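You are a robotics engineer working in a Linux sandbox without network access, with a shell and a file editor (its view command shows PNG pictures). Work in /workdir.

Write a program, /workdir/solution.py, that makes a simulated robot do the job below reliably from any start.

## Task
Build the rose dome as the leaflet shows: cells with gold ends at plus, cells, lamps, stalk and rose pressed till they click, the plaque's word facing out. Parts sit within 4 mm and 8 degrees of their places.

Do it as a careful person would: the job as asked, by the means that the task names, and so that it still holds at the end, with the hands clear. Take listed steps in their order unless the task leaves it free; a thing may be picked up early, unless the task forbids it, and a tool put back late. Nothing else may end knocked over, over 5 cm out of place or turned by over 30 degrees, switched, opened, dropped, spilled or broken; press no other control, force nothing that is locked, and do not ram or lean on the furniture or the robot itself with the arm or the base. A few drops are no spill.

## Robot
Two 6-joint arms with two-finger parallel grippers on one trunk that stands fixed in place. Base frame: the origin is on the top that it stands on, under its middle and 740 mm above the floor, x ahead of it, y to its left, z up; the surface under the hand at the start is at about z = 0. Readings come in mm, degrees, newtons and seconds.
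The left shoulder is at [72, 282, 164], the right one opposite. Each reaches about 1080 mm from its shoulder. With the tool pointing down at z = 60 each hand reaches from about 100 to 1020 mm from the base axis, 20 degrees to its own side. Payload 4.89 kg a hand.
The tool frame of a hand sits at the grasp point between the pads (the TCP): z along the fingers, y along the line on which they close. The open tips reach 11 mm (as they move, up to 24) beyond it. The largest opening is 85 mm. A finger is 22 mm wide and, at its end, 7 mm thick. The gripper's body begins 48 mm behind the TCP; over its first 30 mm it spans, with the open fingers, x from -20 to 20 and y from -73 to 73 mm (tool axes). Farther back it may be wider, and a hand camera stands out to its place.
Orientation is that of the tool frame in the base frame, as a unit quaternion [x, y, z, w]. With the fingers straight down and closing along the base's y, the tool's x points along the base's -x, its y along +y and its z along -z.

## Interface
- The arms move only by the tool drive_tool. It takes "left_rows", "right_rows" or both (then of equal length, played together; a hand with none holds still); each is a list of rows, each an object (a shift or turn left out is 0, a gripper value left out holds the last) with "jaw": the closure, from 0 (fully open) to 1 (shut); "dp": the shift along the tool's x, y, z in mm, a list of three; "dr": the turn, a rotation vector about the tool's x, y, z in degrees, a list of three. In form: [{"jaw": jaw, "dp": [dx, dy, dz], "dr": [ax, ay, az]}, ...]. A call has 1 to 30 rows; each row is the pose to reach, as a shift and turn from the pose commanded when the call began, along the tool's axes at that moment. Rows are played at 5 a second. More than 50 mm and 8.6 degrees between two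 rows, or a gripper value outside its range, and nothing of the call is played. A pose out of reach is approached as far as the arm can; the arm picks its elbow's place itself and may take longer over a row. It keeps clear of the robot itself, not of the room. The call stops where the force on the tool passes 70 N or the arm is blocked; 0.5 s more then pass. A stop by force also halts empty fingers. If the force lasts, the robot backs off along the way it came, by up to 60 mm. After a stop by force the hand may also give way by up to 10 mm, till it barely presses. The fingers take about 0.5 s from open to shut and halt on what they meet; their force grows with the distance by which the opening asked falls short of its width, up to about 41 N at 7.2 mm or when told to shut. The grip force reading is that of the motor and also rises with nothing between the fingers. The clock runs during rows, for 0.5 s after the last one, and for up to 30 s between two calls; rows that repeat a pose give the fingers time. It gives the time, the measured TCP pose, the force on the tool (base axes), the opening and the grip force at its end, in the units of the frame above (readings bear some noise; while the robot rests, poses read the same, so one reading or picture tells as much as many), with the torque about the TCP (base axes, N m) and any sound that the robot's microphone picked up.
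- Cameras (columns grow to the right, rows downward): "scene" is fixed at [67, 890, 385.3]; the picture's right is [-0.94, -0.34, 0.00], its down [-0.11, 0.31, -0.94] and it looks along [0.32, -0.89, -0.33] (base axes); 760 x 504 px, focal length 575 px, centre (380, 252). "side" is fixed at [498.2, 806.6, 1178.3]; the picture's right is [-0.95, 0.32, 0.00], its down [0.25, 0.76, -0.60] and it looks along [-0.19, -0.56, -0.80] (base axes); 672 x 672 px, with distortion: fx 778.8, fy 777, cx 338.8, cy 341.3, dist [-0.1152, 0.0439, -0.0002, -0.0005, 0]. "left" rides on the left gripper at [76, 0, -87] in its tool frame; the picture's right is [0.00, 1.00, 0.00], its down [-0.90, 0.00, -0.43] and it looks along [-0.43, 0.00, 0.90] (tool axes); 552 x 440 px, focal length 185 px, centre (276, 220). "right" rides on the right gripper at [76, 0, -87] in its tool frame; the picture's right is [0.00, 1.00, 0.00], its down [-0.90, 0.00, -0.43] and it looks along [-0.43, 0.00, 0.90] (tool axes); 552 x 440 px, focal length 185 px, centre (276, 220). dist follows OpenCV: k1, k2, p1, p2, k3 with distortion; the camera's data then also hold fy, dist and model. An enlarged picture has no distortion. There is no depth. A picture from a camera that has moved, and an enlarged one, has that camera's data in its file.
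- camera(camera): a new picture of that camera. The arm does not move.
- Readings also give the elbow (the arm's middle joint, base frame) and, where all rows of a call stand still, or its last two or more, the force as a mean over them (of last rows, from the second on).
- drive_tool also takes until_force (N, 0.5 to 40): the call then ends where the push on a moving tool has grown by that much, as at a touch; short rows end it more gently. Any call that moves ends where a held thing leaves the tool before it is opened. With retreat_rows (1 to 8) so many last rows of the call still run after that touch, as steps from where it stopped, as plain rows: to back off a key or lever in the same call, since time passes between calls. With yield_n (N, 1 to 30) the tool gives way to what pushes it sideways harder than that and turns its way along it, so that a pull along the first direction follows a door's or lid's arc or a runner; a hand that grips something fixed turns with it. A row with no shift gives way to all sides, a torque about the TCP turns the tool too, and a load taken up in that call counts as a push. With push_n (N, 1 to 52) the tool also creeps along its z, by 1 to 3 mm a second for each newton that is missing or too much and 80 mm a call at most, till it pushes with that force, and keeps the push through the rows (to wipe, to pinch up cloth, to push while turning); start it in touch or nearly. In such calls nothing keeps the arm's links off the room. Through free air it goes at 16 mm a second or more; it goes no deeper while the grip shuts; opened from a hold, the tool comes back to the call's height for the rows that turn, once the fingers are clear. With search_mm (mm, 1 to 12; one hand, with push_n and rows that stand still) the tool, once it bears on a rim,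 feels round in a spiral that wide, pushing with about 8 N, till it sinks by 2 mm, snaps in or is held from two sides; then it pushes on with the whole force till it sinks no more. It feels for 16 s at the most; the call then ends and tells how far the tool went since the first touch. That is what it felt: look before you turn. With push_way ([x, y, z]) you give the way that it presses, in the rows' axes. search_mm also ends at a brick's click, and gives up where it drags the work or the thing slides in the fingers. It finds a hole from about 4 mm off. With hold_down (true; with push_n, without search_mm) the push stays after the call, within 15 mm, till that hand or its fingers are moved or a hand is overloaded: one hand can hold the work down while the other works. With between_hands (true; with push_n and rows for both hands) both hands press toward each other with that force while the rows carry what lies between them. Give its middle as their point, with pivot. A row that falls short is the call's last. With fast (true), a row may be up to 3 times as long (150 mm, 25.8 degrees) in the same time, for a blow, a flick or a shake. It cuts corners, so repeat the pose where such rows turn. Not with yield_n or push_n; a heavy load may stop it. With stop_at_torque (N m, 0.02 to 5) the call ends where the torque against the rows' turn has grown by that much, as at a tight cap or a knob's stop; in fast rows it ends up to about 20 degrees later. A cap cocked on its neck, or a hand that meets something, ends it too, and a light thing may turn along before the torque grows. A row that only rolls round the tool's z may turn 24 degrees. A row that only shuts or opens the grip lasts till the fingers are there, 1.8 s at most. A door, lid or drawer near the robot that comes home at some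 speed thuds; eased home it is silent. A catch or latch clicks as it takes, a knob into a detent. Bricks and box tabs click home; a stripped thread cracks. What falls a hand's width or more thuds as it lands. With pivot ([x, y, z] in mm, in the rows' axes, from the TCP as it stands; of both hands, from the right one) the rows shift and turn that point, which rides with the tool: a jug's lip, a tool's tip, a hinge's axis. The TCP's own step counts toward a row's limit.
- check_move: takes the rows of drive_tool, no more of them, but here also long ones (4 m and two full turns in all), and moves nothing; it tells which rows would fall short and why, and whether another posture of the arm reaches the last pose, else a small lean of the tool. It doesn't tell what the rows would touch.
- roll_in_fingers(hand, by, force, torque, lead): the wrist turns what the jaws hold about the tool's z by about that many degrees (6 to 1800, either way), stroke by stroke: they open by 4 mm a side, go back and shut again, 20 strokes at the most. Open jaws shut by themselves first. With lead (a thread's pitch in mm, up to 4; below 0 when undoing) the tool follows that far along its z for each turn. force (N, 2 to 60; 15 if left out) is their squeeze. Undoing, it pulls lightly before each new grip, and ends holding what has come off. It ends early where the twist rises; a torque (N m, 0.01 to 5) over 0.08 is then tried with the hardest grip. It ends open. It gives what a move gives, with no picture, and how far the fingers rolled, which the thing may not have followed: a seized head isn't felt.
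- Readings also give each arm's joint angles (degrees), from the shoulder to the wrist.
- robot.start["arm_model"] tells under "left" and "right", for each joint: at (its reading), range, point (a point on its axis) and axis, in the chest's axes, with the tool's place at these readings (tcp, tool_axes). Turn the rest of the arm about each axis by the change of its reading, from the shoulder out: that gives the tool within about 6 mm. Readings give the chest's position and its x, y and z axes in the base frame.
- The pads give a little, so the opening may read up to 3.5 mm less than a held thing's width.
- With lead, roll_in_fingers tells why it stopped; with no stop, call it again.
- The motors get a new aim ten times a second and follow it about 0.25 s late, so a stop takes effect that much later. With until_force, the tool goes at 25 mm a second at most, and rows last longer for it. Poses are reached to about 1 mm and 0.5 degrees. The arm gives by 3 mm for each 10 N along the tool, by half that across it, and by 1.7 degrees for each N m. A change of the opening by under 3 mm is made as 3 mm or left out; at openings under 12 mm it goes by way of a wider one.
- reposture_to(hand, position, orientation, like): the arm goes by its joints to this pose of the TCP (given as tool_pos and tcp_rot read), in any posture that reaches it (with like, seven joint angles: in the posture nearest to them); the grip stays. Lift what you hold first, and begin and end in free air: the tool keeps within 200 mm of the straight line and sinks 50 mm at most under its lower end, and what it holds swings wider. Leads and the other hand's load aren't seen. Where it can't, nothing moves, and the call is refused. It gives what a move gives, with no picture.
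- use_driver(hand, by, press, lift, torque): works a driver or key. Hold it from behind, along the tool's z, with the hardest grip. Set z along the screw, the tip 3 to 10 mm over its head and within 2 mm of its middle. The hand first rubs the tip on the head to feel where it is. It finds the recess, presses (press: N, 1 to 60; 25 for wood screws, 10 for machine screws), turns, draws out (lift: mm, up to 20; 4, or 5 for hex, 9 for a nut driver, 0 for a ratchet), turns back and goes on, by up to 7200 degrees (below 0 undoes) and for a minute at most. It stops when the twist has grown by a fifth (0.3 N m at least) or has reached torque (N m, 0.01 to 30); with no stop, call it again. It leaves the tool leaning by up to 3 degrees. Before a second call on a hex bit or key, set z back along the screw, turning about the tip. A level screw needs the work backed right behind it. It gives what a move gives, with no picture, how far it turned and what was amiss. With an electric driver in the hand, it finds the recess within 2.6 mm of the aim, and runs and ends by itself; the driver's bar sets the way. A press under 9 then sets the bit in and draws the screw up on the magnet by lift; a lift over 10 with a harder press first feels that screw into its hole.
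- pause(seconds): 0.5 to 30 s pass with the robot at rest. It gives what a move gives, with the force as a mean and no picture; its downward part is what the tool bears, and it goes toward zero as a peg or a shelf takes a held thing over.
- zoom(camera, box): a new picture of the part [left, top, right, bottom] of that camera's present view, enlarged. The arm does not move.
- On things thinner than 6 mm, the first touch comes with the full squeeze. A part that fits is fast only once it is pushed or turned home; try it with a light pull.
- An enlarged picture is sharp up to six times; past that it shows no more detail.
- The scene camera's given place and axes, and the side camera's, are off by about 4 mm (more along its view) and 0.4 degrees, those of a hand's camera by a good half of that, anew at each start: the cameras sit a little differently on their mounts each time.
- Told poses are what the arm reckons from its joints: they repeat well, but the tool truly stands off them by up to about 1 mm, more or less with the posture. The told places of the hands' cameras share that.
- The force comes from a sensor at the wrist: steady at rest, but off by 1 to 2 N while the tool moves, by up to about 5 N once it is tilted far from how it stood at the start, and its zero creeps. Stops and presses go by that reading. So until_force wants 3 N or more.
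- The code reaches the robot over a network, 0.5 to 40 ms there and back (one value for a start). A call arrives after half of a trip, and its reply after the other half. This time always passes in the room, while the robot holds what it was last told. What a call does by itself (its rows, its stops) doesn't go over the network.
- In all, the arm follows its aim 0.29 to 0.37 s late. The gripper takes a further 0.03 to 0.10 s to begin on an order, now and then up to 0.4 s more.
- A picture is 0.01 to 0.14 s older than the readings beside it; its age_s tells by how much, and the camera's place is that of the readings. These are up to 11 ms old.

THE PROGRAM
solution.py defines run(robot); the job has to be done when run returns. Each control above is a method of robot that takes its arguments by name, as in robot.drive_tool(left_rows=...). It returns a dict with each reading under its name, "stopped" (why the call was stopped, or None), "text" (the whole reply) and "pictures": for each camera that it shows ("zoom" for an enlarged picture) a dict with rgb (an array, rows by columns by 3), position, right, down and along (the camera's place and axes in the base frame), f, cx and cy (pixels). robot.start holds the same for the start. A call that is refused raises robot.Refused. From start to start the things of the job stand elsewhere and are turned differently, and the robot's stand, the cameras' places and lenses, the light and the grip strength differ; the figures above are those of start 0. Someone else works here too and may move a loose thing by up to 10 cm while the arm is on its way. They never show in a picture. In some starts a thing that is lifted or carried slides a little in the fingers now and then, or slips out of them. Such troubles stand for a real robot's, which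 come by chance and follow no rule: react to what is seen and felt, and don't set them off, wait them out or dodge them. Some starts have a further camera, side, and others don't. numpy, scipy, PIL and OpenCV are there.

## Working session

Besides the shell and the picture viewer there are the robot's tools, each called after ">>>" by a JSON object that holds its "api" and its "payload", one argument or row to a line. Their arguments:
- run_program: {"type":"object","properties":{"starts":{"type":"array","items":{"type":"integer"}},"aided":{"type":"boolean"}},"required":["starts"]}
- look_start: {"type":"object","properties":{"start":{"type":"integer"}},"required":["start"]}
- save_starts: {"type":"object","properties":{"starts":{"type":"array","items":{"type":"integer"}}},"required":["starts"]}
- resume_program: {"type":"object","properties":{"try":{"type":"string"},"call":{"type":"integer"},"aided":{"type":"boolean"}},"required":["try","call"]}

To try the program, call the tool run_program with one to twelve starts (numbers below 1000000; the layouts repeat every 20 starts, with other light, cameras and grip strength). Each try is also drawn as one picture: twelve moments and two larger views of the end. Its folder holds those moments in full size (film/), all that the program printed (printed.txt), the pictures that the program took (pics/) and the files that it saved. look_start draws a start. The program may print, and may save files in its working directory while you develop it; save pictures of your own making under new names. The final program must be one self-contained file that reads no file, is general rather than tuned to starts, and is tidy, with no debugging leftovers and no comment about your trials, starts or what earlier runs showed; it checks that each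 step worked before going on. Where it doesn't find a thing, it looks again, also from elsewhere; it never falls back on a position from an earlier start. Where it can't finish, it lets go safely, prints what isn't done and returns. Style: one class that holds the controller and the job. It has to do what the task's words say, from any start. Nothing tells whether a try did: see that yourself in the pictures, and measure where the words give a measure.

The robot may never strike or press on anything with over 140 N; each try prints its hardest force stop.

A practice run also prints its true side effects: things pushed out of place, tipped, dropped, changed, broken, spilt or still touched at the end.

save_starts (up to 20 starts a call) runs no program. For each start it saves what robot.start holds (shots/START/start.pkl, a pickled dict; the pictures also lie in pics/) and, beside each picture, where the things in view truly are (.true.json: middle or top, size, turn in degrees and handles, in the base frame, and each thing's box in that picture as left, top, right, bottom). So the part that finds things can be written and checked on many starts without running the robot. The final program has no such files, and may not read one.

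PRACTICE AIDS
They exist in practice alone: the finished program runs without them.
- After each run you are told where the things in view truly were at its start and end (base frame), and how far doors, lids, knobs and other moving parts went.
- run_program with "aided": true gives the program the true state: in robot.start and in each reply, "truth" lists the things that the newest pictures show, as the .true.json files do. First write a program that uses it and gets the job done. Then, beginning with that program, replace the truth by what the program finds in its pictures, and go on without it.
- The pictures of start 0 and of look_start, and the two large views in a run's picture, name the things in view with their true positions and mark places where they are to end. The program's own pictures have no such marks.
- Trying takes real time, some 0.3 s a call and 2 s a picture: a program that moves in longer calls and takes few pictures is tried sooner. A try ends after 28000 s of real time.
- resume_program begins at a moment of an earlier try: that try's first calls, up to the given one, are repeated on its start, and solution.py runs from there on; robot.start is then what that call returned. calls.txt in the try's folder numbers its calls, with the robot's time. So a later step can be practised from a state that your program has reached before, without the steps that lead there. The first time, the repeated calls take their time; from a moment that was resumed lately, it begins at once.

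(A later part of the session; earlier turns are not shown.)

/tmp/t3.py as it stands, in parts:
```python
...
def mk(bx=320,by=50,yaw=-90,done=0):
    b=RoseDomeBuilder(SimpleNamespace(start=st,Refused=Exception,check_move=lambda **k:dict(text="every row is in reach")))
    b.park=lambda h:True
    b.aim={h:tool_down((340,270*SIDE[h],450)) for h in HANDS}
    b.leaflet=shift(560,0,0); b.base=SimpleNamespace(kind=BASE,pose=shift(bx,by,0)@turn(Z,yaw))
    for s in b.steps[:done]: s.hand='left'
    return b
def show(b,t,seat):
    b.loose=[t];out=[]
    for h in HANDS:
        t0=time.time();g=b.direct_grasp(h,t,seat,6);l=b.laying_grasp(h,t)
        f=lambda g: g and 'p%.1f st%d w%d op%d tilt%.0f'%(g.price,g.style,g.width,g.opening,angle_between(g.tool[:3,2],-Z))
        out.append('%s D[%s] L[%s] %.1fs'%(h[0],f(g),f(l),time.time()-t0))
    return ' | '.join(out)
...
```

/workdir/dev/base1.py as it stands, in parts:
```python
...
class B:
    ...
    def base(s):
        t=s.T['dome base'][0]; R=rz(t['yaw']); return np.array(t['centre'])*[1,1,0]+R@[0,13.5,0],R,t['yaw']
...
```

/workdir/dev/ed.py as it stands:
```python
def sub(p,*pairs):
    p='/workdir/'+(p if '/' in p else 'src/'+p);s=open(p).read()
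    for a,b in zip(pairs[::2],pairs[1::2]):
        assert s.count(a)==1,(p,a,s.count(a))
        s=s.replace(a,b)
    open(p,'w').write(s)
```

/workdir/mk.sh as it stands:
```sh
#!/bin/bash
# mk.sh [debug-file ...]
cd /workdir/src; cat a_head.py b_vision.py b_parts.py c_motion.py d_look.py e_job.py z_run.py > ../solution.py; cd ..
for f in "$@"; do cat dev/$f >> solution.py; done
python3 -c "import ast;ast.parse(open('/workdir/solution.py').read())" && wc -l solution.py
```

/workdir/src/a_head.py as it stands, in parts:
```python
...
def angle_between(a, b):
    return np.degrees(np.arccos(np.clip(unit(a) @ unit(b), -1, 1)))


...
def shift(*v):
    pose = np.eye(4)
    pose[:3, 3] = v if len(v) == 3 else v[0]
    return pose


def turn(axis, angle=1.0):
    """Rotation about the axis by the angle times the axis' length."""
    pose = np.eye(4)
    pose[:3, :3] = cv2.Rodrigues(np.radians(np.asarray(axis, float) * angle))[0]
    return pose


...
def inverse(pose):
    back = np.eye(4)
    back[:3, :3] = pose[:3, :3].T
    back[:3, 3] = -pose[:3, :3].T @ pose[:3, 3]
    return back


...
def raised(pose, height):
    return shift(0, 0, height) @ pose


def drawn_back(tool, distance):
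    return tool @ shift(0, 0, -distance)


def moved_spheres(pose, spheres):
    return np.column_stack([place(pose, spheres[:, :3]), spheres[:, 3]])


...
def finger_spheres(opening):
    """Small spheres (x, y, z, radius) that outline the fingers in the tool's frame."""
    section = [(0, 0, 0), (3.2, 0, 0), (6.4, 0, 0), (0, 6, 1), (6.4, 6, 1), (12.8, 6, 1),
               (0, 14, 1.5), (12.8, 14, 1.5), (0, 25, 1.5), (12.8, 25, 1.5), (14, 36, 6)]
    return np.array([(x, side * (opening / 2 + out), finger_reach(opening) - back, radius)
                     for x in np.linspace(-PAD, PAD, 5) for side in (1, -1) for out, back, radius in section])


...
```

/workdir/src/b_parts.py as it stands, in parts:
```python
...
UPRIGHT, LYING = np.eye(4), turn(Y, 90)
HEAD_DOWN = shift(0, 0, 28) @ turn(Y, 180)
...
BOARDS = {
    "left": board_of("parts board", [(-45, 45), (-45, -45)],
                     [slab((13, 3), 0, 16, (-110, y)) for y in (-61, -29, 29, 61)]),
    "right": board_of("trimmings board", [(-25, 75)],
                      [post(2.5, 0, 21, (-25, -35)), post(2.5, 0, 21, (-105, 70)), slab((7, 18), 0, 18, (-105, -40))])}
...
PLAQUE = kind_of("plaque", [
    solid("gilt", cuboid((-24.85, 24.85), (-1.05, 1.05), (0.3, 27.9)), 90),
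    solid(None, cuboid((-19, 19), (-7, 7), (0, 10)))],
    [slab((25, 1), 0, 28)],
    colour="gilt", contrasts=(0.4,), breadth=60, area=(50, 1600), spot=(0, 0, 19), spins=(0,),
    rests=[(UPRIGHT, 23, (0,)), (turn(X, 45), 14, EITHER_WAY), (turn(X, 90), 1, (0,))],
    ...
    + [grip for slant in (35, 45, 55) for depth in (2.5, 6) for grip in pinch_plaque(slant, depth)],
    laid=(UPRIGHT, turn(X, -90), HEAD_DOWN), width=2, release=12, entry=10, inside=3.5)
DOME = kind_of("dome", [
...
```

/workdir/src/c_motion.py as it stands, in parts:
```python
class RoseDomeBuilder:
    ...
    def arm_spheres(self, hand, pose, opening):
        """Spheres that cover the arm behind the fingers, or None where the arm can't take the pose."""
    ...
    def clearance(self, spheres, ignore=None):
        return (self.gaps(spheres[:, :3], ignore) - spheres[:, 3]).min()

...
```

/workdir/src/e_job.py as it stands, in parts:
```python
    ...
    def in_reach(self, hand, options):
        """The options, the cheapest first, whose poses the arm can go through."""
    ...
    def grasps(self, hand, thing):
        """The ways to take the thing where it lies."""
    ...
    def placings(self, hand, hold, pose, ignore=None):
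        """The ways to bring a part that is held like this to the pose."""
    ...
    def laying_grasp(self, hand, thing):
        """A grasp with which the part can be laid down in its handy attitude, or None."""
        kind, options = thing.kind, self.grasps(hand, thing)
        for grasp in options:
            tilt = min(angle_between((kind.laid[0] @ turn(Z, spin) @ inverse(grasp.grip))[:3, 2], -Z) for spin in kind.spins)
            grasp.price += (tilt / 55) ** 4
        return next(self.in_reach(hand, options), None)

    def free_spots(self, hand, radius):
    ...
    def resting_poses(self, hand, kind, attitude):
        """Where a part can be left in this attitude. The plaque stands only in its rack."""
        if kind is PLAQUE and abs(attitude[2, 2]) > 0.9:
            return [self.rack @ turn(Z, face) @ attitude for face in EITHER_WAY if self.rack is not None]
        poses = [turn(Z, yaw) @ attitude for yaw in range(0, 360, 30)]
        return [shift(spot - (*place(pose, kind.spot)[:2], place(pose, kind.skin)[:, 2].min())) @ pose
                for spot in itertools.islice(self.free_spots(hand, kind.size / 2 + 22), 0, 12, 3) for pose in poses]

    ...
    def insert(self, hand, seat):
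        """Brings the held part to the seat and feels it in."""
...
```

```bash
cd /workdir; cat /tmp/t3.py; echo ------; cat /tmp/t4.py; echo -----; cat dev/x_debug.py; echo ----; cat dev/x_drop.py; cat dev/l.sh
```

```text
import pickle,glob,time
exec(''.join(open('/workdir/src/'+f).read() for f in 'a_head.py b_vision.py b_parts.py c_motion.py d_look.py e_job.py'.split()))
np.set_printoptions(precision=1,suppress=True,linewidth=200)
st=pickle.load(open(sorted(glob.glob('/workdir/shots/*/start.pkl'))[0],'rb'))
def mk(bx=320,by=50,yaw=-90,done=0):
    b=RoseDomeBuilder(SimpleNamespace(start=st,Refused=Exception,check_move=lambda **k:dict(text="every row is in reach")))
    b.park=lambda h:True
    b.aim={h:tool_down((340,270*SIDE[h],450)) for h in HANDS}
    b.leaflet=shift(560,0,0); b.base=SimpleNamespace(kind=BASE,pose=shift(bx,by,0)@turn(Z,yaw))
    for s in b.steps[:done]: s.hand='left'
    return b
def show(b,t,seat):
    b.loose=[t];out=[]
    for h in HANDS:
        t0=time.time();g=b.direct_grasp(h,t,seat,6);l=b.laying_grasp(h,t)
        f=lambda g: g and 'p%.1f st%d w%d op%d tilt%.0f'%(g.price,g.style,g.width,g.opening,angle_between(g.tool[:3,2],-Z))
        out.append('%s D[%s] L[%s] %.1fs'%(h[0],f(g),f(l),time.time()-t0))
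    return ' | '.join(out)
if __name__=='__main__':
  for yaw in (-90,-70,-110):
    b=mk(yaw=yaw)
    for dy in (-1,0,1):
      for a in (15,-15):
        t=SimpleNamespace(kind=CELL,pose=b.base.pose@shift(0,28+dy,19.4)@turn(Y,a)@frame((0,0,0),X,-Z))
        print('cell',yaw,dy,a,show(b,t,b.steps[0].seat))
    b=mk(yaw=yaw,done=8);seat=b.steps[8].seat
    for name,p in (('lean',shift(3,-75,25.5)@turn(X,-45)),('leanback',shift(3,-75,25.5)@turn(X,-45)@turn(Z,180)),('leanflip',shift(3,-75,25.5)@turn(X,-45)@turn(Y,180)),('flat',shift(0,-115,1)@turn(X,-90)),('flat2',shift(0,-115,1)@turn(X,90)),('flat3',shift(0,-115,1)@turn(Z,180)@turn(X,-90)),('flat4',shift(-130,-15,1)@turn(Z,90)@turn(X,-90))):
        t=SimpleNamespace(kind=PLAQUE,pose=b.base.pose@p@shift(0,0,-14))
        print('plaque',yaw,name,show(b,t,seat))
------
exec(open('/tmp/t3.py').read().split("if __name__")[0])
b=mk(done=6);seat=b.steps[6].seat
b.boards={'right':SimpleNamespace(kind=BOARDS['right'],pose=shift(360,-230,0))}
for yaw in (53,233):
  for tilt in (59,-59):
    t=SimpleNamespace(kind=COLLAR,pose=shift(365.9,-275.5,18.3)@turn(Z,yaw)@turn(X,tilt)@shift(0,0,-8.5))
    dome=SimpleNamespace(kind=DOME,pose=shift(457,-247,8));b.loose=[t,dome]
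    g=b.laying_grasp('right',t);print(yaw,tilt,g and (g.price,g.style,g.width,angle_between(g.tool[:3,2],-Z)))
    if g:
        b.loose=[dome];b.held['right']=g;t0=time.time();w=b.resting('right',seat);b.held['right']=None
        print('   rest',w and (place(w.tool@g.grip),angle_between((w.tool@g.grip)[:3,2],Z)),time.time()-t0)
b=mk(390,-59,71,done=8);seat=b.steps[8].seat;b.leaflet=shift(540,-72,0)
b.boards={'right':SimpleNamespace(kind=BOARDS['right'],pose=shift(360,-340,0))};b.rack=shift(255,-380,8)@turn(Z,-91)
for name,p in (('lean',shift(3,-75,25.5)@turn(X,-45)),('leanback',shift(3,-75,25.5)@turn(X,-45)@turn(Z,180)),('leanflip',shift(3,-75,25.5)@turn(X,-45)@turn(Y,180)),('flat2',shift(-110,80,1)@turn(X,90)),('flat3',shift(-110,80,1)@turn(X,-90))):
    t=SimpleNamespace(kind=PLAQUE,pose=b.base.pose@p@shift(0,0,-14));print(name,show(b,t,seat))
    g=b.laying_grasp('right',t)
    if g:
        b.loose=[];b.held['right']=g;t0=time.time();w=b.resting('right',seat);b.held['right']=None
        print('   rest',w and (place(w.tool@g.grip),angle_between((w.tool@g.grip)[:3,2],Z)),time.time()-t0)
-----

# ======== development only ========
import time as _time, pickle as _pickle, traceback as _tb
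np.set_printoptions(precision=1, suppress=True, linewidth=200)
_print = print
_LOG = open("log.txt", "w")
def log(*a):
    _print(*[round(float(x), 2) if isinstance(x, (float, np.floating)) else x for x in a], file=_LOG, flush=True)
TAGS = {"base": "dome base", "cell": "battery cell", "lamp": "lamp plug", "deck": "moss deck", "stalk": "rose stalk", "collar": "rose leaf collar", "rose": "velvet rose head", "plaque": "brass plaque", "dome": "clear dome"}
CENTRE = {"base": (0, -13.5, 15), "cell": (0, 0, 0), "lamp": (0, 0, 14.5), "deck": (0, 0, 9), "stalk": (0, 0, 38), "collar": (0, 0, 8.5), "rose": (0, 0, 26.5), "plaque": (0, 0, 14), "dome": (0, 0, 80)}
_STATE = SimpleNamespace(truth=[], n=0, b=None, tag="", depth=0, quiet=0)
class Spy:
    def __init__(s, robot): s._r = robot; s.start = robot.start; s.Refused = robot.Refused
    def __getattr__(s, name):
        f = getattr(s._r, name)
        def g(**k):
            r = f(**k); _STATE.n += 1
            if r.get("truth"): _STATE.truth = r["truth"]
            if name == "drive_tool":
                h = "left" if "left_rows" in k else "right"
                if _STATE.depth or r["stopped"] or r.get("heard"):
                    log("    #%d" % _STATE.n, h[0], np.array(r[h + "_tool_pos"]), "F", np.array(r[h + "_contact_force"]), "w", r[h + "_width"], r[h + "_finger_force"], r.get("heard") or "", "TOUCH" if "lies on the row" in (r["stopped"] or "") else (r["stopped"] or "")[:150])
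                if len(r["text"].split("\n")[0]) > 0 and not r["stopped"] and "commanded" in r["text"]: log("    TEXT", r["text"][:300])
            if name == "check_move" and "every row is in reach" not in r["text"]: log("    check:", r["text"][:5], r["text"].split("(", 1)[-1][:75].replace("\n", " "))
            return r
        return g
def versus(kind, pose):
    c = place(pose, CENTRE.get(kind.name, (0, 0, 0)))
    T = [t for t in _STATE.truth if t["name"] == TAGS.get(kind.name)]
    tilt = angle_between(pose[:3, 2], Z)
    if not T: return "%s tilt %.1f" % (c, tilt)
    t = min(T, key=lambda t: length(np.array(t["centre"]) - c))
    yaw = "" if kind.round else " dyaw %.1f" % wrap(bearing(pose[:3, 0]) - t["yaw"], 180 if kind in (DECK, COLLAR) else 360)
    return "%s err %s tilt %.1f/%s%s" % (c, c - t["centre"], tilt, t["tilt"], yaw)
_make_view, _fit = make_view, fit
def make_view(picture, *a):
    v = _make_view(picture, *a); v.rgb = picture["rgb"]; return v
def draw(name, kind, pose, views):
    ims = []
    for v in views:
        im = v.rgb.copy(); im[v.free == 0] = im[v.free == 0] * 0.75 + (0, 0, 50)
        for sh, pt, px, n in contour(kind, pose, v):
            for q in px: cv2.circle(im, tuple(np.round(q * 8).astype(int).tolist()), 9, (255, 0, 255), -1, cv2.LINE_AA, 3)
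        ims.append(cv2.copyMakeBorder(im, 0, max(0, 450 - im.shape[0]), 0, 0, 0)[:450])
    cv2.imwrite("v%04d_%s_%s.jpg" % (_STATE.n, name, kind.name), np.hstack(ims)[..., ::-1])
_view_of = RoseDomeBuilder.view_of
def _v(self, hand, *a, **k):
    v = _view_of(self, hand, *a, **k); v.tool = self.measured(hand); v.hand = hand; return v
RoseDomeBuilder.view_of = _v
def fit(kind, seed, views, *a, **k):
    import sys
    out = _fit(kind, seed, views, *a, **k)
    who = sys._getframe(1).f_code.co_name
    if who == "<genexpr>": who = sys._getframe(2).f_code.co_name
    if who in vars(RoseDomeBuilder) and who not in ("update_things", "find_base"):
        pose, move = out[0], twist(inverse(seed) @ out[0])
        if who == "check_grip":
            move = (place(pose, kind.spot) - place(seed, kind.spot), twist(pose @ inverse(seed))[1]); pose = views[0].tool @ pose
        log("  #%d" % _STATE.n, who, kind.name, "sup", out[1], "moved", move[0], move[1], versus(kind, pose))
        draw(who, kind, out[0], views)
        if KEEP and who in KEEP:
            _pickle.dump(dict(hand=views[0].hand, kind=kind.name, seed=seed, pose=out[0], truth=_STATE.truth, views=[dict(rgb=cv2.imencode(".png", v.rgb)[1], free=cv2.imencode(".png", v.free)[1], camera=v.camera, f=v.f, centre=v.centre, tool=v.tool) for v in views], gains=_STATE.b.gains, widths={h: _STATE.b.width(h) for h in HANDS}), open("k%04d_%s_%s.pkl" % (_STATE.n, who, kind.name), "wb"))
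    return out
KEEP = ("check_grip", "refit_base", "pick", "read_word", "examine", "in_place", "search_base")
def _wrap(name, loud=False, show=lambda r: ""):
    if not hasattr(RoseDomeBuilder, name): return
    f = getattr(RoseDomeBuilder, name)
    def g(self, *a, **k):
        if name != "direct_grasp" or not _STATE.quiet: log("#%d t%.0f r%.0f" % (_STATE.n, self.reply["time"], _time.time() - _STATE.t0), name, *[x if isinstance(x, (str, int)) else getattr(getattr(x, "kind", x), "name", "") for x in a])
        _STATE.depth += loud; _STATE.quiet += name == "set_down"
        try:
            r = f(self, *a, **k)
        except RuntimeError as e:
            log("  !!", name, e); raise
        finally:
            _STATE.depth -= loud; _STATE.quiet -= name == "set_down"
        if show(r): log("  ->", show(r))
        return r
    setattr(RoseDomeBuilder, name, g)
for _n in ("calibrate", "fetch", "secure", "recover", "set_down", "search_base"): _wrap(_n)
for _n in ("pick", "insert", "leave", "let_go", "press_from_above"): _wrap(_n, True)
_wrap("direct_grasp", show=lambda g: g and "price %.1f open %s tilt %.0f az %.0f" % (g.price, g.opening, angle_between(g.tool[:3, 2], -Z), bearing(-g.tool[:3, 0])))
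_wrap("update_things", show=lambda r: " ".join("%s%s%.2f" % (t.kind.name, np.round(spot_of(t)).astype(int), t.score) for t in _STATE.b.loose))
_wrap("find_wall", show=lambda r: "wall %d" % _STATE.b.wall)
_press = RoseDomeBuilder.press_in
def _p(self, hand, seat):
    off = lambda: place(self.measured(hand) @ self.held[hand].grip) - place(self.base.pose @ seat)
    h0 = off()[2]; r = _press(self, hand, seat)
    log("  went_in", self.held[hand].kind.name, "touch", h0, "end", off(), "F", self.push(hand), "click" if self.clicked else "", r); return r
RoseDomeBuilder.press_in = _p
_tap = RoseDomeBuilder.tap_in
def _f(self, hand, goal, *a):
    n = _STATE.n; r = _tap(self, hand, goal, *a)
    log("  taps", self.held[hand].kind.name, (_STATE.n - n) // 2, place(self.measured(hand)) - place(goal), r); return r
RoseDomeBuilder.tap_in = _f
_update = RoseDomeBuilder.update_things
def _u(self, hand, view):
    _update(self, hand, view)
    im = view.rgb.copy()
    for t in self.loose + ([self.base] if self.base else []):
        q = project(view, spot_of(t)); cv2.putText(im, "%s %.2f" % (t.kind.name, t.score), tuple(np.clip(q + 8, -2000, 2000).astype(int).tolist()), 0, 0.5, (255, 0, 255), 1)
    cv2.imwrite("s%04d_%s.jpg" % (_STATE.n, hand), im[..., ::-1])
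RoseDomeBuilder.update_things = _u
def report(b):
    log("  FINAL", [s.kind.name for s in b.steps if not s.done])
def run(robot):
    _STATE.t0 = _time.time(); _STATE.truth = robot.start.get("truth") or []
    b = _STATE.b = RoseDomeBuilder(Spy(robot))
    try: b.build()
    except BaseException:
        log(_tb.format_exc()); print(_tb.format_exc()[-300:])
    if _STATE.truth: report(b)
    log("END #%d t%.0f r%.0f cpu%.0f" % (_STATE.n, b.reply["time"], _time.time() - _STATE.t0, _time.process_time()))
----
# ======== development only: parts are let fall on purpose, to practise the recovery ========
import os as _os
_N = int(_os.getcwd().split("start")[-1])
_MODES = ("hover", "overhead", "lift", "carry", "rim")
_DROP = SimpleNamespace(step=None, mode=None)
ATTEMPTS = 7
def _tell(b, kind, what):
    b.robot.camera(camera="scene"); T = list(_STATE.truth)
    for c in HANDS:
        b.robot.camera(camera=c); T += _STATE.truth
    seen = {(tuple(t["centre"]), t["tilt"], t["yaw"]) for t in T if t["name"] == TAGS[kind.name]}
    log("  @@", what, kind.name, ["%s r%.0f tilt %s" % (place(inverse(b.base.pose), c), length(place(inverse(b.base.pose), c)[:2]), tilt) for c, tilt, _ in seen])
def _drop(b, hand, poses=None, first=0):
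    kind = b.held[hand].kind; mode, _DROP.mode = _DROP.mode, None
    poses = poses or [b.aim[hand]] * 4
    jaw = float(np.clip(1 - (b.width(hand) + 14) / WIDEST, 0, 1))
    rows = [dict(r, jaw=jaw) if i >= first else r for i, r in enumerate(b.rows(hand, poses))]
    b.reply = b.robot.drive_tool(**{hand + "_rows": rows}); b.aim[hand] = b.measured(hand)
    b.robot.pause(seconds=3); b.held[hand] = None
    _tell(b, kind, "DROP " + mode)
    raise RuntimeError("let fall on purpose: " + kind.name)
_co = RoseDomeBuilder.carry_out
def _c(self, step):
    i = next(k for k, s in enumerate(self.steps) if s is step)
    if getattr(step, "seen", False): log("  @@ look back", step.kind.name); return _co(self, step)
    step.seen = True
    _DROP.mode = PLAN(i, step.kind.name)
    try: _co(self, step); log("  @@ ok", step.kind.name)
    except RuntimeError as e:
        log("  @@ FAILED", e); _tell(self, step.kind, "left")
        if step.kind in (DECK, STALK): raise
RoseDomeBuilder.carry_out = _c
_hv = RoseDomeBuilder.hover
def _h(self, hand, seat):
    held = self.held[hand]
    if _DROP.mode == "lift": _drop(self, hand)
    if _DROP.mode in ("carry", "overhead"):
        way = self.placing(hand, held, self.base.pose @ seat)
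        route = self.route(hand, raised(way.poses[0], OVERHEAD), self.width(hand))
        if route and _DROP.mode == "carry" and len(route) > 7:
            n = len(route) // 2
            if n > 3: self.drive(hand, route[:n - 3])
            _drop(self, hand, route[max(0, n - 3):n + 3], 2)
        if route: self.drive(hand, route + [route[-1]]); _drop(self, hand)
    way = _hv(self, hand, seat)
    if _DROP.mode == "hover": self.move(hand, shift(2, 2, 0) @ self.aim[hand]); _drop(self, hand)
    if _DROP.mode == "rim":
        self.move(hand, shift(2.5, 2.5, 0) @ raised(way.tool, held.kind.entry + 5), step=5, until_force=4); _drop(self, hand)
    return way
RoseDomeBuilder.hover = _h
PLAN = lambda i, name: _MODES[(i + _N) % 5]
print = lambda *a: log("  PRINT", *[str(x)[:110] for x in a])
#!/bin/bash
# brief log: l.sh run [pattern-to-drop]
grep -v -E "^    (#|check)|^  -> [a-z]+\[|update_things${2:+|$2}" /workdir/runs/$1*/log.txt | cut -c1-170
```

```bash
cd /workdir; cat src/b_vision.py
```

```text
# ---------------------------------------------------------------- pictures

def ramp(value, low, high):
    return np.clip((value - low) / (high - low), 0, 1)


# Each colour field rises by about 1 on entering that colour. u = log(R/G), v = log(G/B), b = log(brightness).
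FIELDS = {
    "blue": lambda u, v, b: ramp(-u - v, -0.2, 0.55),
    "green": lambda u, v, b: ramp(0.3 * v - u, -0.08, 0.25),
    "leaf": lambda u, v, b: FIELDS["green"](u, v, b) * (1 + ramp(v - u, 0.68, 0.88)),
    "brass": lambda u, v, b: ramp(v - np.maximum(0, u - 0.42), 0.25, 0.6) * ramp(u, -0.14, -0.06),
    "gilt": lambda u, v, b: np.maximum(FIELDS["brass"](u, v, b), ramp(v - 1.4 * abs(u), 0.03, 0.15) * ramp(u, -0.1, -0.04)),
    "red": lambda u, v, b: np.maximum(ramp(u - v, 0.35, 1.0), ramp(b - 0.4 * u, 3.3, 2.7)),
    "walnut": lambda u, v, b: 2.0 * np.clip(u - v, -0.1, 0.3) - 0.7 * b,
    "redwood": lambda u, v, b: ramp(u - v, 0.06, 0.2),
    "pine": lambda u, v, b: ramp(u + v, 0.15, 0.4),
    "white": lambda u, v, b: b - 2.0 * np.clip(u + v, 0.0, 0.5),
    "dark": lambda u, v, b: -1.3 * b,
    "light": lambda u, v, b: 1.3 * b,
}
TABLE_TINT = np.array([1.185, 1.0, 0.78])


def camera_pose(picture):
    return frame(picture["position"], picture["along"], picture["right"])


def white_balance(rgb):
    """Gains that give the wood, which fills most of an overview, its usual tint."""
    pixels = rgb[::5, ::5].reshape(-1, 3) + 1.0
    pixels = pixels[(pixels.max(1) < 245) & (pixels.sum(1) > np.percentile(pixels.sum(1), 25))]
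    return TABLE_TINT / np.median(pixels / pixels[:, 1:2], axis=0)


def stitched(tiles):
    """One picture from equally enlarged parts of one camera's view."""
    cx, cy = (max(tile[key] for tile in tiles) for key in ("cx", "cy"))
    height, width = tiles[0]["rgb"].shape[:2]
    size = (width + int(max(cx - tile["cx"] for tile in tiles)), height + int(max(cy - tile["cy"] for tile in tiles)))
    rgb = np.zeros((size[1], size[0], 3), np.uint8)
    for tile in tiles:
        offset = np.float32([[1, 0, cx - tile["cx"]], [0, 1, cy - tile["cy"]]])
        rgb = cv2.warpAffine(tile["rgb"], offset, size, rgb, cv2.INTER_LINEAR, cv2.BORDER_TRANSPARENT)
    return dict(tiles[0], rgb=rgb, cx=cx, cy=cy)


def make_view(picture, gains, camera, masks=()):
    """A picture as colour coordinates, with its camera's pose. masks: (points, is a gap) of what hides parts of it."""
    red, green, blue = np.log(cv2.GaussianBlur(picture["rgb"].astype(np.float32), (0, 0), 1.0) * np.float32(gains) + 10).T
    view = SimpleNamespace(colour=((red - green).T, (green - blue).T, ((red + green + blue) / 3).T), fields={},
                           camera=camera, f=picture["f"], centre=np.array([picture["cx"], picture["cy"]]) - 0.5,
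                           free=np.ones(red.T.shape, np.uint8))
    for points, gap in masks:
        cv2.fillConvexPoly(view.free, cv2.convexHull(project(view, points).astype(np.int32)), int(gap))
    return view


def field(view, colour):
    if colour not in view.fields:
        view.fields[colour] = np.ascontiguousarray(FIELDS[colour](*view.colour), np.float32)
    return view.fields[colour]


def project(view, points):
    seen = place(inverse(view.camera), points)
    return view.centre + view.f * seen[..., :2] / np.maximum(seen[..., 2:], 1.0)


def sight(view, pixels):
    flat = (np.asarray(pixels, float) - view.centre) / view.f
    return np.concatenate([flat, np.ones_like(flat[..., :1])], -1) @ view.camera[:3, :3].T


def on_level(view, pixels, height):
    way = sight(view, pixels)
    return place(view.camera) + way * (height - view.camera[2, 3]) / np.minimum(way[..., 2:], -1e-3)


def sample(image, pixels):
    pixels = np.asarray(pixels, np.float32)
    grid = pixels.reshape(-1, pixels.shape[-2], 2)
    return cv2.remap(image, grid, None, cv2.INTER_LINEAR, borderMode=cv2.BORDER_REPLICATE).reshape(pixels.shape[:-1])


def in_sight(view, pixels):
    inside = ((pixels > 2) & (pixels < np.array(view.free.shape[::-1]) - 3)).all(-1)
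    return inside & (sample(view.free, pixels) > 0)


# ---------------------------------------------------------------- fitting models to pictures

def contour(kind, pose, view):
    """Points of the model's visible outlines: (shape, point, pixel, outward normal) for each shape."""
    eye = place(inverse(pose), place(view.camera))
    hulls = []
    for shape in kind.shapes:
        pixels = project(view, place(pose, shape.points))
        order = cv2.convexHull(pixels.astype(np.float32), returnPoints=False)[:, 0]
        corners = pixels[order]
        sides = np.roll(corners, -1, 0) - corners
        hulls.append((shape.points[order], corners, sides, unit(sides[:, ::-1] * (1, -1))))
    for shape, (points, corners, sides, normals) in zip(kind.shapes, hulls):
        if shape.colour is None or (shape.flat and eye[2] < points[0, 2]):
            continue
        run = np.concatenate([[0], np.cumsum(length(sides))])
        at = (np.arange(shape.count) + 0.5) * run[-1] / shape.count
        side = np.minimum(np.searchsorted(run, at, "right") - 1, len(sides) - 1)
        share = ((at - run[side]) / np.maximum(length(sides[side]), 1e-6))[:, None]
        local = points[side] * (1 - share) + np.roll(points, -1, 0)[side] * share
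        pixels = project(view, place(pose, local))
        shown = in_sight(view, pixels)
        for other, (_, rim, _, outward) in zip(kind.shapes, hulls):
            if other is not shape and not other.flat:
                inside = (pixels @ outward.T - (rim * outward).sum(1)).max(1) < 1.5
                nearer = (eye[2] - local[:, 2]) * (other.points[:, 2].mean() - local[:, 2]) > 0
                shown &= ~(inside & (nearer | (other.colour == shape.colour and not shape.flat)))
        if shown.any():
            yield shape, place(pose, local[shown]), pixels[shown], normals[side][shown]


def falls(shape, view, lines):
    """How sharply the shape's colour ends along lines of pixels. Green before green shows by shading and richness."""
    fall = lambda profile: (profile[:, :-4] + profile[:, 1:-3] - profile[:, 3:-1] - profile[:, 4:]) / 2
    profile = shape.sign * sample(field(view, shape.colour), lines)
    if shape.colour != "green":
        return fall(profile)
    shading = 0.4 * np.tanh(2.5 * abs(fall(sample(field(view, "light"), lines))))
    richness = 0.35 * fall(sample(field(view, "leaf"), lines))
    return np.maximum(fall(profile), np.maximum(shading, richness) * np.minimum(profile[:, :-4], profile[:, 4:]))


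def edges(kind, pose, view, span):
    """Looks for the model's edges within the span. Rows: point, normal of the edge's plane, gap, weight, found."""
    rows = [np.zeros((0, 9))]
    for shape, points, pixels, normals in contour(kind, pose, view):
        size = place(inverse(view.camera), points)[:, 2] / view.f
        half = int(np.clip(span / size.mean(), 4, 18)) + 3
        step = max(1.0, span / size.mean() / 18)
        offsets = np.arange(-half, half + 1) * step
        fall = falls(shape, view, pixels[:, None] + offsets[:, None] * normals[:, None])
        best = 1 + np.argmax(fall[:, 1:-1] * np.exp(-0.5 * (offsets[3:-3] / offsets[-3]) ** 2), axis=1)
        before, peak, after = (fall[np.arange(len(best)), best + k] for k in (-1, 0, 1))
        fine = np.clip((after - before) / np.maximum(2 * (2 * peak - before - after), 1e-6), -1, 1)
        found = pixels + (offsets[2:-2][best] + fine * step)[:, None] * normals
        plane = unit(np.cross(sight(view, found + normals[:, ::-1] * (-1, 1)), sight(view, found)))
        gap = -((points - place(view.camera)) * plane).sum(1)
        strength = ramp(peak, 0.06, 0.3) * (peak >= np.maximum(before, after))
        noise = np.hypot(shape.slack, size)
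        rows.append(np.column_stack([points, plane, gap, 1 / noise, strength]))
    return np.vstack(rows)


def fit(kind, seed, views, spread, spans=(8, 5, 3, 2, 1.2), mount=None):
    """Fits the model's pose to the views. spread: how far each of the six coordinates may stray from the seed.

    With mount (the like for the camera), the cameras' common error is fitted too and the views are corrected.
    Returns the pose, the share of the outline that the pictures bear out, and the cameras' correction.
    """
    pose, correction, rows = seed, np.eye(4), np.zeros((0, 9))
    stiffness = 1 / np.square(np.concatenate([spread, mount or ()]))
    moved = np.zeros(len(stiffness))
    for span in spans:
        middle = place(pose, kind.spot)
        matches = [edges(kind, pose, view, span) for view in views]
        rows = np.vstack(matches)
        if len(rows) < 12:
            return pose, 0.0, correction
        point, plane, gap, weight, strength = rows[:, :3], rows[:, 3:6], rows[:, 6], rows[:, 7], rows[:, 8]
        slopes = np.hstack([plane, np.radians(np.cross(point - middle, plane))])
        if mount:
            slopes = np.hstack([slopes, np.vstack([
                -np.hstack([m[:, 3:6] @ v.camera[:3, :3],
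                            np.radians(np.cross(m[:, :3] - place(v.camera), m[:, 3:6])) @ v.camera[:3, :3]])
                for m, v in zip(matches, views)])])
        change = np.zeros(len(moved))
        for scale in span * np.array([0.8, 0.5, 0.3, 0.2, 0.15]):
            miss = (gap - slopes @ change) / np.hypot(scale, 1 / weight)
            trust = 0.2 * strength * weight ** 2 / (1 + miss ** 2) ** 2
            change = np.linalg.solve(slopes.T * trust @ slopes + np.diag(stiffness), slopes.T * trust @ gap - stiffness * moved)
        moved += change
        pose = shift(middle + change[:3]) @ turn(change[3:6]) @ shift(-middle) @ pose
        if mount:
            nudge = shift(change[6:9]) @ turn(change[9:])
            correction = correction @ nudge
            for view in views:
                view.camera = view.camera @ nudge
        rows[:, 6] -= slopes @ change
    return pose, float(np.mean(rows[:, 8] * np.exp(-0.125 * (rows[:, 6] * rows[:, 7]) ** 2))), correction


def blobs(kind, view):
    """Outlines of the patches that stand out in the part's colour."""
    size = view.camera[2, 3] / view.f
    box = lambda mm: np.ones((int(mm / size) | 1,) * 2, np.uint8)
    relief = cv2.morphologyEx(field(view, kind.colour), cv2.MORPH_TOPHAT, box(kind.breadth))
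    for contrast in kind.contrasts:
        mask = cv2.morphologyEx((relief > contrast).astype(np.uint8) & view.free, cv2.MORPH_CLOSE, box(kind.bridge))
        for outline in cv2.findContours(mask, cv2.RETR_LIST, cv2.CHAIN_APPROX_NONE)[0]:
            if len(outline) > 12 and cv2.contourArea(outline, oriented=True) < 0:
                yield outline


def overlap(kind, pose, view, outline):
    """How well the pieces that give the part its colour cover the outlined patch."""
    model, seen = np.zeros((2,) + view.free.shape, np.uint8)
    for index in kind.marked:
        hull = cv2.convexHull(np.round(project(view, place(pose, kind.shapes[index].points))).astype(np.int32))
        cv2.fillConvexPoly(model, hull, 1)
    cv2.drawContours(seen, [outline], 0, 1, -1)
    return np.count_nonzero(model & seen) / max(np.count_nonzero((model | seen) & view.free), 1)


def seeds(kind, view, outline, level):
    """The poses at rest in which the part could make the outlined patch."""
    moments = cv2.moments(outline)
    if moments["m00"] < 8:
        return
    pixel = np.array([moments["m10"], moments["m01"]]) / moments["m00"]
    for attitude, height, yaws in kind.rests:
        spot = on_level(view, pixel, height + level)
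        way = sight(view, pixel)
        area = moments["m00"] * (length(spot - place(view.camera)) / view.f) ** 2 / length(way) ** 3
        if kind.area[0] < area < kind.area[1]:
            flat = on_level(view, outline[:, 0], spot[2])[:, :2]
            long = bearing(np.linalg.eigh(np.cov(flat.T))[1][:, 1])
            for yaw in yaws:
                yield shift(spot) @ turn(Z, long + yaw) @ attitude @ shift(-np.array(kind.spot))


def detect(kind, views, allowed, level):
    """The things of this kind that the views show lying at about that level, the surest first."""
    found = []
    for outline in blobs(kind, views[0]):
        spread = kind.spread if len(views) > 1 else np.minimum(kind.spread, (20, 20, 3, 6, 6, 40))
        rate = lambda result: (result[1] * overlap(kind, result[0], views[0], outline) ** 0.5, result[0])
        rough = [rate(fit(kind, seed, views, spread, (12, 8, 4)))
                 for seed in seeds(kind, views[0], outline, level) if allowed(place(seed, kind.spot))]
        rough.sort(key=lambda entry: -entry[0])
        fine = [rate(fit(kind, pose, views, spread, (4, 3, 2, 1.2))) for _, pose in rough[:3]]
        found += [max(fine, key=lambda entry: entry[0])] if fine else []
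    things = []
    for score, pose in sorted(found, key=lambda entry: -entry[0]):
        if all(length(place(pose, kind.spot) - place(other.pose, kind.spot)) > 10 for other in things):
            things.append(SimpleNamespace(kind=kind, pose=pose, score=score))
    return things


def locate(panel, views, xs, ys):
    """Searches the table for a large rectangular panel that faces the robot."""
    around = np.linspace(-1, 1, 12)
    ring = np.vstack([cuboid(around, (-1, 1), (0,)), cuboid((-1, 1), around, (0,))])
    grid = cuboid(xs, ys, (0,))[:, None]
    best = (-np.inf, None)
    for yaw in range(-30, 31, 3):
        rims = [grid + place(turn(Z, yaw) @ panel.face, ring * (np.append(panel.half, 0) + rim)) for rim in (-5, 5)]
        score = np.zeros(len(grid))
        for view in views:
            inner, outer = (project(view, rim) for rim in rims)
            step = sample(field(view, panel.colour), inner) - sample(field(view, panel.colour), outer)
            score += (np.clip(step, -0.4, 0.4) * (in_sight(view, inner) & in_sight(view, outer))).sum(1)
        if score.max() > best[0]:
            best = (score.max(), shift(grid[score.argmax(), 0]) @ turn(Z, yaw))
    return best[1]


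def brightness(view, pose, points):
    return sample(field(view, "light"), project(view, place(pose, points))[None])[0]
```

```bash
cd /workdir; cat > /tmp/t5.py <<'EOF'
exec(open('/tmp/t3.py').read().split("if __name__")[0])
b=mk(390,-59,71,done=8);seat=b.steps[8].seat;b.leaflet=shift(540,-72,0)
b.boards={'right':SimpleNamespace(kind=BOARDS['right'],pose=shift(360,-340,0))};b.rack=shift(255,-380,8)@turn(Z,-91)
for name,p in (('lean',shift(3,-75,25.5)@turn(X,-45)),('leanback',shift(3,-75,25.5)@turn(X,-45)@turn(Z,180)),('leanflip',shift(3,-75,25.5)@turn(X,-45)@turn(Y,180)),('flat2',shift(-110,80,1)@turn(X,90)),('flat3',shift(-110,80,1)@turn(X,-90))):
    t=SimpleNamespace(kind=PLAQUE,pose=b.base.pose@p@shift(0,0,-14));print(name,show(b,t,seat))
    g=b.laying_grasp('right',t)
    if g:
        b.loose=[];b.held['right']=g
        print('  grip',g.style,g.price, 'tool z in plaque frame',inverse(g.grip)[:3,2],'tool x',inverse(g.grip)[:3,0])
        for ai,att in enumerate(PLAQUE.laid):
            for pose in b.resting_poses('right',PLAQUE,att)[:3]:
                tool=pose@inverse(g.grip);opening=g.width+12
                poses=[raised(tool,30),tool,drawn_back(tool,45)]
                sp=[b.arm_spheres('right',s,opening) for s in poses]
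                print('   att',ai,'tz %.2f'%tool[2,2],[None if s is None else round(b.clearance(s),1) for s in sp],'fing %.1f'%b.clearance(moved_spheres(tool,finger_spheres(opening-3))))
        b.held['right']=None
EOF
python3 /tmp/t5.py
```

```text
lean l D[None] L[p3.6 st56 w50 op62 tilt10] 0.1s | r D[None] L[p3.4 st56 w50 op62 tilt10] 0.1s
  grip 56 3.446732647946104 tool z in plaque frame [ 0.   0.8 -0.6] tool x [-0.  -0.6 -0.8]
   att 0 tz -0.57 [None, None, None] fing 7.6
   att 0 tz -0.57 [None, None, None] fing 7.6
   att 1 tz -0.82 [np.float64(68.2), np.float64(39.7), np.float64(52.2)] fing -3.4
   att 1 tz -0.82 [np.float64(66.4), np.float64(36.6), np.float64(66.6)] fing -3.4
   att 1 tz -0.82 [np.float64(69.8), np.float64(40.8), np.float64(72.9)] fing -3.4
   att 2 tz 0.57 [np.float64(-237.2), np.float64(-267.2), np.float64(-279.1)] fing -16.2
   att 2 tz 0.57 [np.float64(-158.3), np.float64(-188.3), np.float64(-214.1)] fing -16.2
leanback l D[None] L[p3.6 st58 w50 op62 tilt10] 0.1s | r D[None] L[p3.4 st58 w50 op62 tilt10] 0.1s
  grip 58 3.446732647946104 tool z in plaque frame [-0.  -0.8 -0.6] tool x [ 0.   0.6 -0.8]
   att 0 tz -0.57 [None, None, None] fing 7.6
   att 0 tz -0.57 [None, None, None] fing 7.6
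   att 1 tz 0.82 [np.float64(-234.6), np.float64(-264.6), np.float64(-301.5)] fing -34.6
   att 1 tz 0.82 [np.float64(-246.5), np.float64(-276.5), np.float64(-308.5)] fing -34.6
   att 1 tz 0.82 [np.float64(-279.9), np.float64(-309.9), np.float64(-344.3)] fing -34.6
   att 2 tz 0.57 [np.float64(-158.3), np.float64(-188.3), np.float64(-214.1)] fing -16.2
   att 2 tz 0.57 [np.float64(-237.2), np.float64(-267.2), np.float64(-279.1)] fing -16.2
leanflip l D[None] L[p29.2 st60 w50 op62 tilt10] 0.1s | r D[None] L[p29.1 st60 w50 op62 tilt10] 0.1s
  grip 60 29.126945748144188 tool z in plaque frame [-0.   0.8  0.6] tool x [-0.  -0.6  0.8]
   att 0 tz 0.57 [np.float64(-237.2), np.float64(-267.2), np.float64(-279.1)] fing -16.2
   att 0 tz 0.57 [np.float64(-158.3), np.float64(-188.3), np.float64(-214.1)] fing -16.2
   att 1 tz -0.82 [np.float64(73.3), np.float64(47.0), np.float64(77.8)] fing -3.4
   att 1 tz -0.82 [np.float64(78.0), np.float64(48.0), np.float64(75.8)] fing -3.4
   att 1 tz -0.82 [np.float64(61.7), np.float64(44.1), np.float64(55.5)] fing -3.4
   att 2 tz -0.57 [None, None, None] fing 7.6
   att 2 tz -0.57 [None, None, None] fing 7.6
flat2 l D[None] L[p3.5 st50 w50 op62 tilt35] 0.3s | r D[None] L[p3.5 st50 w50 op62 tilt35] 0.2s
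  grip 50 3.5181813733046496 tool z in plaque frame [-0.  -0.8 -0.6] tool x [ 0.   0.6 -0.8]
   att 0 tz -0.57 [None, None, None] fing 7.6
   att 0 tz -0.57 [None, None, None] fing 7.6
   att 1 tz 0.82 [np.float64(-238.1), np.float64(-268.1), np.float64(-305.0)] fing -38.1
   att 1 tz 0.82 [np.float64(-250.0), np.float64(-280.0), np.float64(-312.0)] fing -38.1
   att 1 tz 0.82 [np.float64(-283.4), np.float64(-313.4), np.float64(-347.8)] fing -38.1
   att 2 tz 0.57 [np.float64(-158.3), np.float64(-188.3), np.float64(-214.1)] fing -16.2
   att 2 tz 0.57 [np.float64(-236.2), np.float64(-266.2), np.float64(-277.7)] fing -16.2
flat3 l D[None] L[p3.6 st49 w50 op62 tilt35] 0.2s | r D[None] L[p3.7 st49 w50 op62 tilt35] 0.2s
  grip 49 3.72391362847325 tool z in plaque frame [ 0.   0.8 -0.6] tool x [-0.   0.6  0.8]
   att 0 tz -0.57 [None, None, None] fing 7.6
   att 0 tz -0.57 [np.float64(57.0), np.float64(27.7), np.float64(53.5)] fing 7.6
   att 1 tz -0.82 [np.float64(52.4), np.float64(30.4), np.float64(38.6)] fing 0.1
   att 1 tz -0.82 [np.float64(62.9), np.float64(38.3), np.float64(50.4)] fing 0.1
   att 1 tz -0.82 [np.float64(50.9), np.float64(22.5), np.float64(66.8)] fing 0.1
   att 2 tz 0.57 [np.float64(-236.2), np.float64(-266.2), np.float64(-277.7)] fing -16.2
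   att 2 tz 0.57 [None, None, None] fing -16.2
```

```bash
cd /workdir; cat dev/ed.py; python3 - <<'EOF'
import sys; sys.path.insert(0,'dev')
from ed import sub
sub('src/e_job.py','''        """A grasp with which the part can be laid down in its handy attitude, or None."""
        kind, options = thing.kind, self.grasps(hand, thing)
        for grasp in options:
            tilt = min(angle_between((kind.laid[0] @ turn(Z, spin) @ inverse(grasp.grip))[:3, 2], -Z) for spin in kind.spins)
            grasp.price += (tilt / 55) ** 4
        return next(self.in_reach(hand, options), None)
''','''        """A grasp with which the part can be laid down again, best in its handiest attitude, or None."""
        kind, prices, options = thing.kind, {}, self.grasps(hand, thing)
        rests = [(rank, pose) for rank, attitude in enumerate(kind.laid) for pose in self.resting_poses(hand, kind, attitude)]
        for grasp in options:
            if grasp.style not in prices:
                choices = ((rank, self.placings(hand, grasp, pose, thing)) for rank, pose in rests)
                prices[grasp.style] = next((6 * rank + min(angle_between(way.tool[:3, 2], -Z) / 55 for way in ways) ** 4
                                            for rank, ways in choices if ways), 30)
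            grasp.price += prices[grasp.style]
        return next(self.in_reach(hand, options), None)
''')
EOF
python3 /tmp/t4.py
```

```text
def sub(p,*pairs):
    p='/workdir/'+(p if '/' in p else 'src/'+p);s=open(p).read()
    for a,b in zip(pairs[::2],pairs[1::2]):
        assert s.count(a)==1,(p,a,s.count(a))
        s=s.replace(a,b)
    open(p,'w').write(s)
53 59 (np.float64(13.26388333602949), 24, 16, np.float64(30.999999999999993))
   rest (array([ 380. , -453.1,    6.7]), np.float64(59.00000000000001)) 1.601855754852295
53 -59 (np.float64(3.032674961454271), 6, 13, np.float64(24.000000000000004))
   rest (array([ 380., -460.,    0.]), np.float64(0.0)) 0.7713675498962402
233 59 (np.float64(3.032674961454271), 6, 13, np.float64(23.99999999999999))
   rest (array([ 380., -460.,    0.]), np.float64(0.0)) 0.8117244243621826
233 -59 (np.float64(13.263883336029497), 24, 16, np.float64(30.999999999999993))
   rest (array([ 380. , -453.1,    6.7]), np.float64(59.00000000000001)) 1.5781550407409668
lean l D[None] L[p8.7 st48 w50 op62 tilt10] 0.3s | r D[None] L[p8.6 st48 w50 op62 tilt10] 0.5s
   rest (array([ 420. , -319. ,    9.1]), np.float64(90.0)) 3.5348615646362305
leanback l D[None] L[p32.6 st58 w50 op62 tilt10] 0.2s | r D[None] L[p32.4 st58 w50 op62 tilt10] 0.4s
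   rest None 0.4641299247741699
leanflip l D[None] L[p8.7 st52 w50 op62 tilt10] 0.3s | r D[None] L[p8.6 st52 w50 op62 tilt10] 0.4s
   rest (array([ 420. , -319. ,    9.1]), np.float64(90.0)) 3.566066265106201
flat2 l D[None] L[p4.2 st51 w50 op62 tilt35] 0.4s | r D[None] L[p4.1 st51 w50 op62 tilt35] 0.5s
   rest (array([ 255., -380.,    8.]), np.float64(0.0)) 0.25573015213012695
flat3 l D[None] L[p3.6 st49 w50 op62 tilt35] 0.3s | r D[None] L[p3.7 st49 w50 op62 tilt35] 0.6s
   rest (array([ 255., -380.,    8.]), np.float64(0.0)) 0.24107694625854492
```

```bash
cd /workdir; python3 - <<'EOF'
import sys; sys.path.insert(0,'dev')
from ed import sub
sub('src/b_parts.py','laid=(UPRIGHT, turn(X, -90), HEAD_DOWN), width=2','laid=(UPRIGHT, turn(X, -90), HEAD_DOWN, turn(X, 90)), width=2')
EOF
python3 /tmp/t4.py | tail -10; python3 /tmp/t3.py | grep -E "^(cell -90|plaque -90)"; cat dev/ov.py; ./mk.sh; mkdir -p /tmp/w_start1; cd /tmp/w_start1 && python3 -c "exec(open('/workdir/solution.py').read())"
```

```text
lean l D[None] L[p8.7 st48 w50 op62 tilt10] 0.4s | r D[None] L[p8.6 st48 w50 op62 tilt10] 0.8s
   rest (array([ 420. , -319. ,    9.1]), np.float64(90.0)) 3.754042863845825
leanback l D[None] L[p20.7 st50 w50 op62 tilt10] 0.4s | r D[None] L[p20.6 st50 w50 op62 tilt10] 0.8s
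   rest (array([ 420. , -281. ,    9.1]), np.float64(90.0)) 4.149679183959961
leanflip l D[None] L[p8.7 st52 w50 op62 tilt10] 0.3s | r D[None] L[p8.6 st52 w50 op62 tilt10] 0.7s
   rest (array([ 420. , -319. ,    9.1]), np.float64(90.0)) 3.6334452629089355
flat2 l D[None] L[p4.2 st51 w50 op62 tilt35] 0.5s | r D[None] L[p4.1 st51 w50 op62 tilt35] 0.8s
   rest (array([ 255., -380.,    8.]), np.float64(0.0)) 0.24328255653381348
flat3 l D[None] L[p3.6 st49 w50 op62 tilt35] 0.3s | r D[None] L[p3.7 st49 w50 op62 tilt35] 0.8s
   rest (array([ 255., -380.,    8.]), np.float64(0.0)) 0.24522042274475098
cell -90 -1 15 l D[None] L[p8.1 st6 w14 op21 tilt7] 1.0s | r D[None] L[p8.0 st5 w14 op18 tilt7] 1.0s
cell -90 -1 -15 l D[None] L[p8.0 st10 w14 op18 tilt7] 1.0s | r D[None] L[p8.0 st9 w14 op21 tilt7] 1.0s
cell -90 0 15 l D[None] L[p7.5 st4 w14 op21 tilt7] 1.0s | r D[None] L[p7.4 st5 w14 op21 tilt7] 1.0s
cell -90 0 -15 l D[None] L[p7.5 st10 w14 op21 tilt7] 1.0s | r D[None] L[p7.5 st11 w14 op21 tilt7] 1.0s
cell -90 1 15 l D[None] L[p6.4 st4 w14 op21 tilt7] 1.0s | r D[None] L[p6.4 st5 w14 op21 tilt7] 1.0s
cell -90 1 -15 l D[None] L[p6.4 st10 w14 op21 tilt7] 1.0s | r D[None] L[p6.4 st11 w14 op21 tilt7] 1.1s
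plaque -90 lean l D[p3.8 st48 w50 op62 tilt10] L[p8.2 st48 w50 op62 tilt10] 0.4s | r D[p3.9 st48 w50 op62 tilt10] L[p8.2 st48 w50 op62 tilt10] 0.4s
plaque -90 leanback l D[None] L[p20.2 st50 w50 op62 tilt10] 0.3s | r D[None] L[p20.2 st50 w50 op62 tilt10] 0.3s
plaque -90 leanflip l D[None] L[p8.2 st52 w50 op62 tilt10] 0.3s | r D[None] L[p8.2 st52 w50 op62 tilt10] 0.3s
plaque -90 flat l D[None] L[p8.9 st53 w50 op62 tilt35] 0.2s | r D[None] L[p8.9 st53 w50 op62 tilt35] 0.2s
plaque -90 flat2 l D[None] L[p20.9 st51 w50 op62 tilt35] 0.2s | r D[None] L[p20.9 st51 w50 op62 tilt35] 0.2s
plaque -90 flat3 l D[p4.8 st48 w50 op62 tilt35] L[p8.9 st49 w50 op62 tilt35] 0.3s | r D[p4.8 st48 w50 op62 tilt35] L[p8.9 st49 w50 op62 tilt35] 0.4s
plaque -90 flat4 l D[None] L[None] 0.1s | r D[p4.3 st48 w50 op62 tilt35] L[p8.7 st48 w50 op62 tilt35] 0.4s
import json,glob,sys,time
exec(''.join(open('/workdir/src/'+f).read() for f in ('a_head.py','b_vision.py','b_parts.py')))
np.set_printoptions(precision=1,suppress=True,linewidth=200)
def pics(run):
    out=[]
    for f in sorted(glob.glob('/workdir/runs/%s/pics/*_zoom.json'%run),key=lambda f:int(f.split('/')[-1].split('_')[0])):
        d=json.load(open(f));d['file']=f[:-4]+'png';d['position']=np.array(d['position']);out.append(d)
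    return out
def rgb(d): return dict(d,rgb=cv2.imread(d['file'])[...,::-1].copy())
def overviews(run):
    P=pics(run);i=0
    while i<len(P)-3:
        if P[i]['position'][2]>480 and all(length(P[i+k]['position']-P[i]['position'])<1 for k in range(4)):
            p=stitched([rgb(d) for d in P[i:i+4]]);g=white_balance(p['rgb']);v=make_view(p,g,camera_pose(p));v.rgb=p['rgb'];v.gains=g;v.file=P[i]['file'];yield v;i+=4
        else: i+=1
1518 solution.py
```

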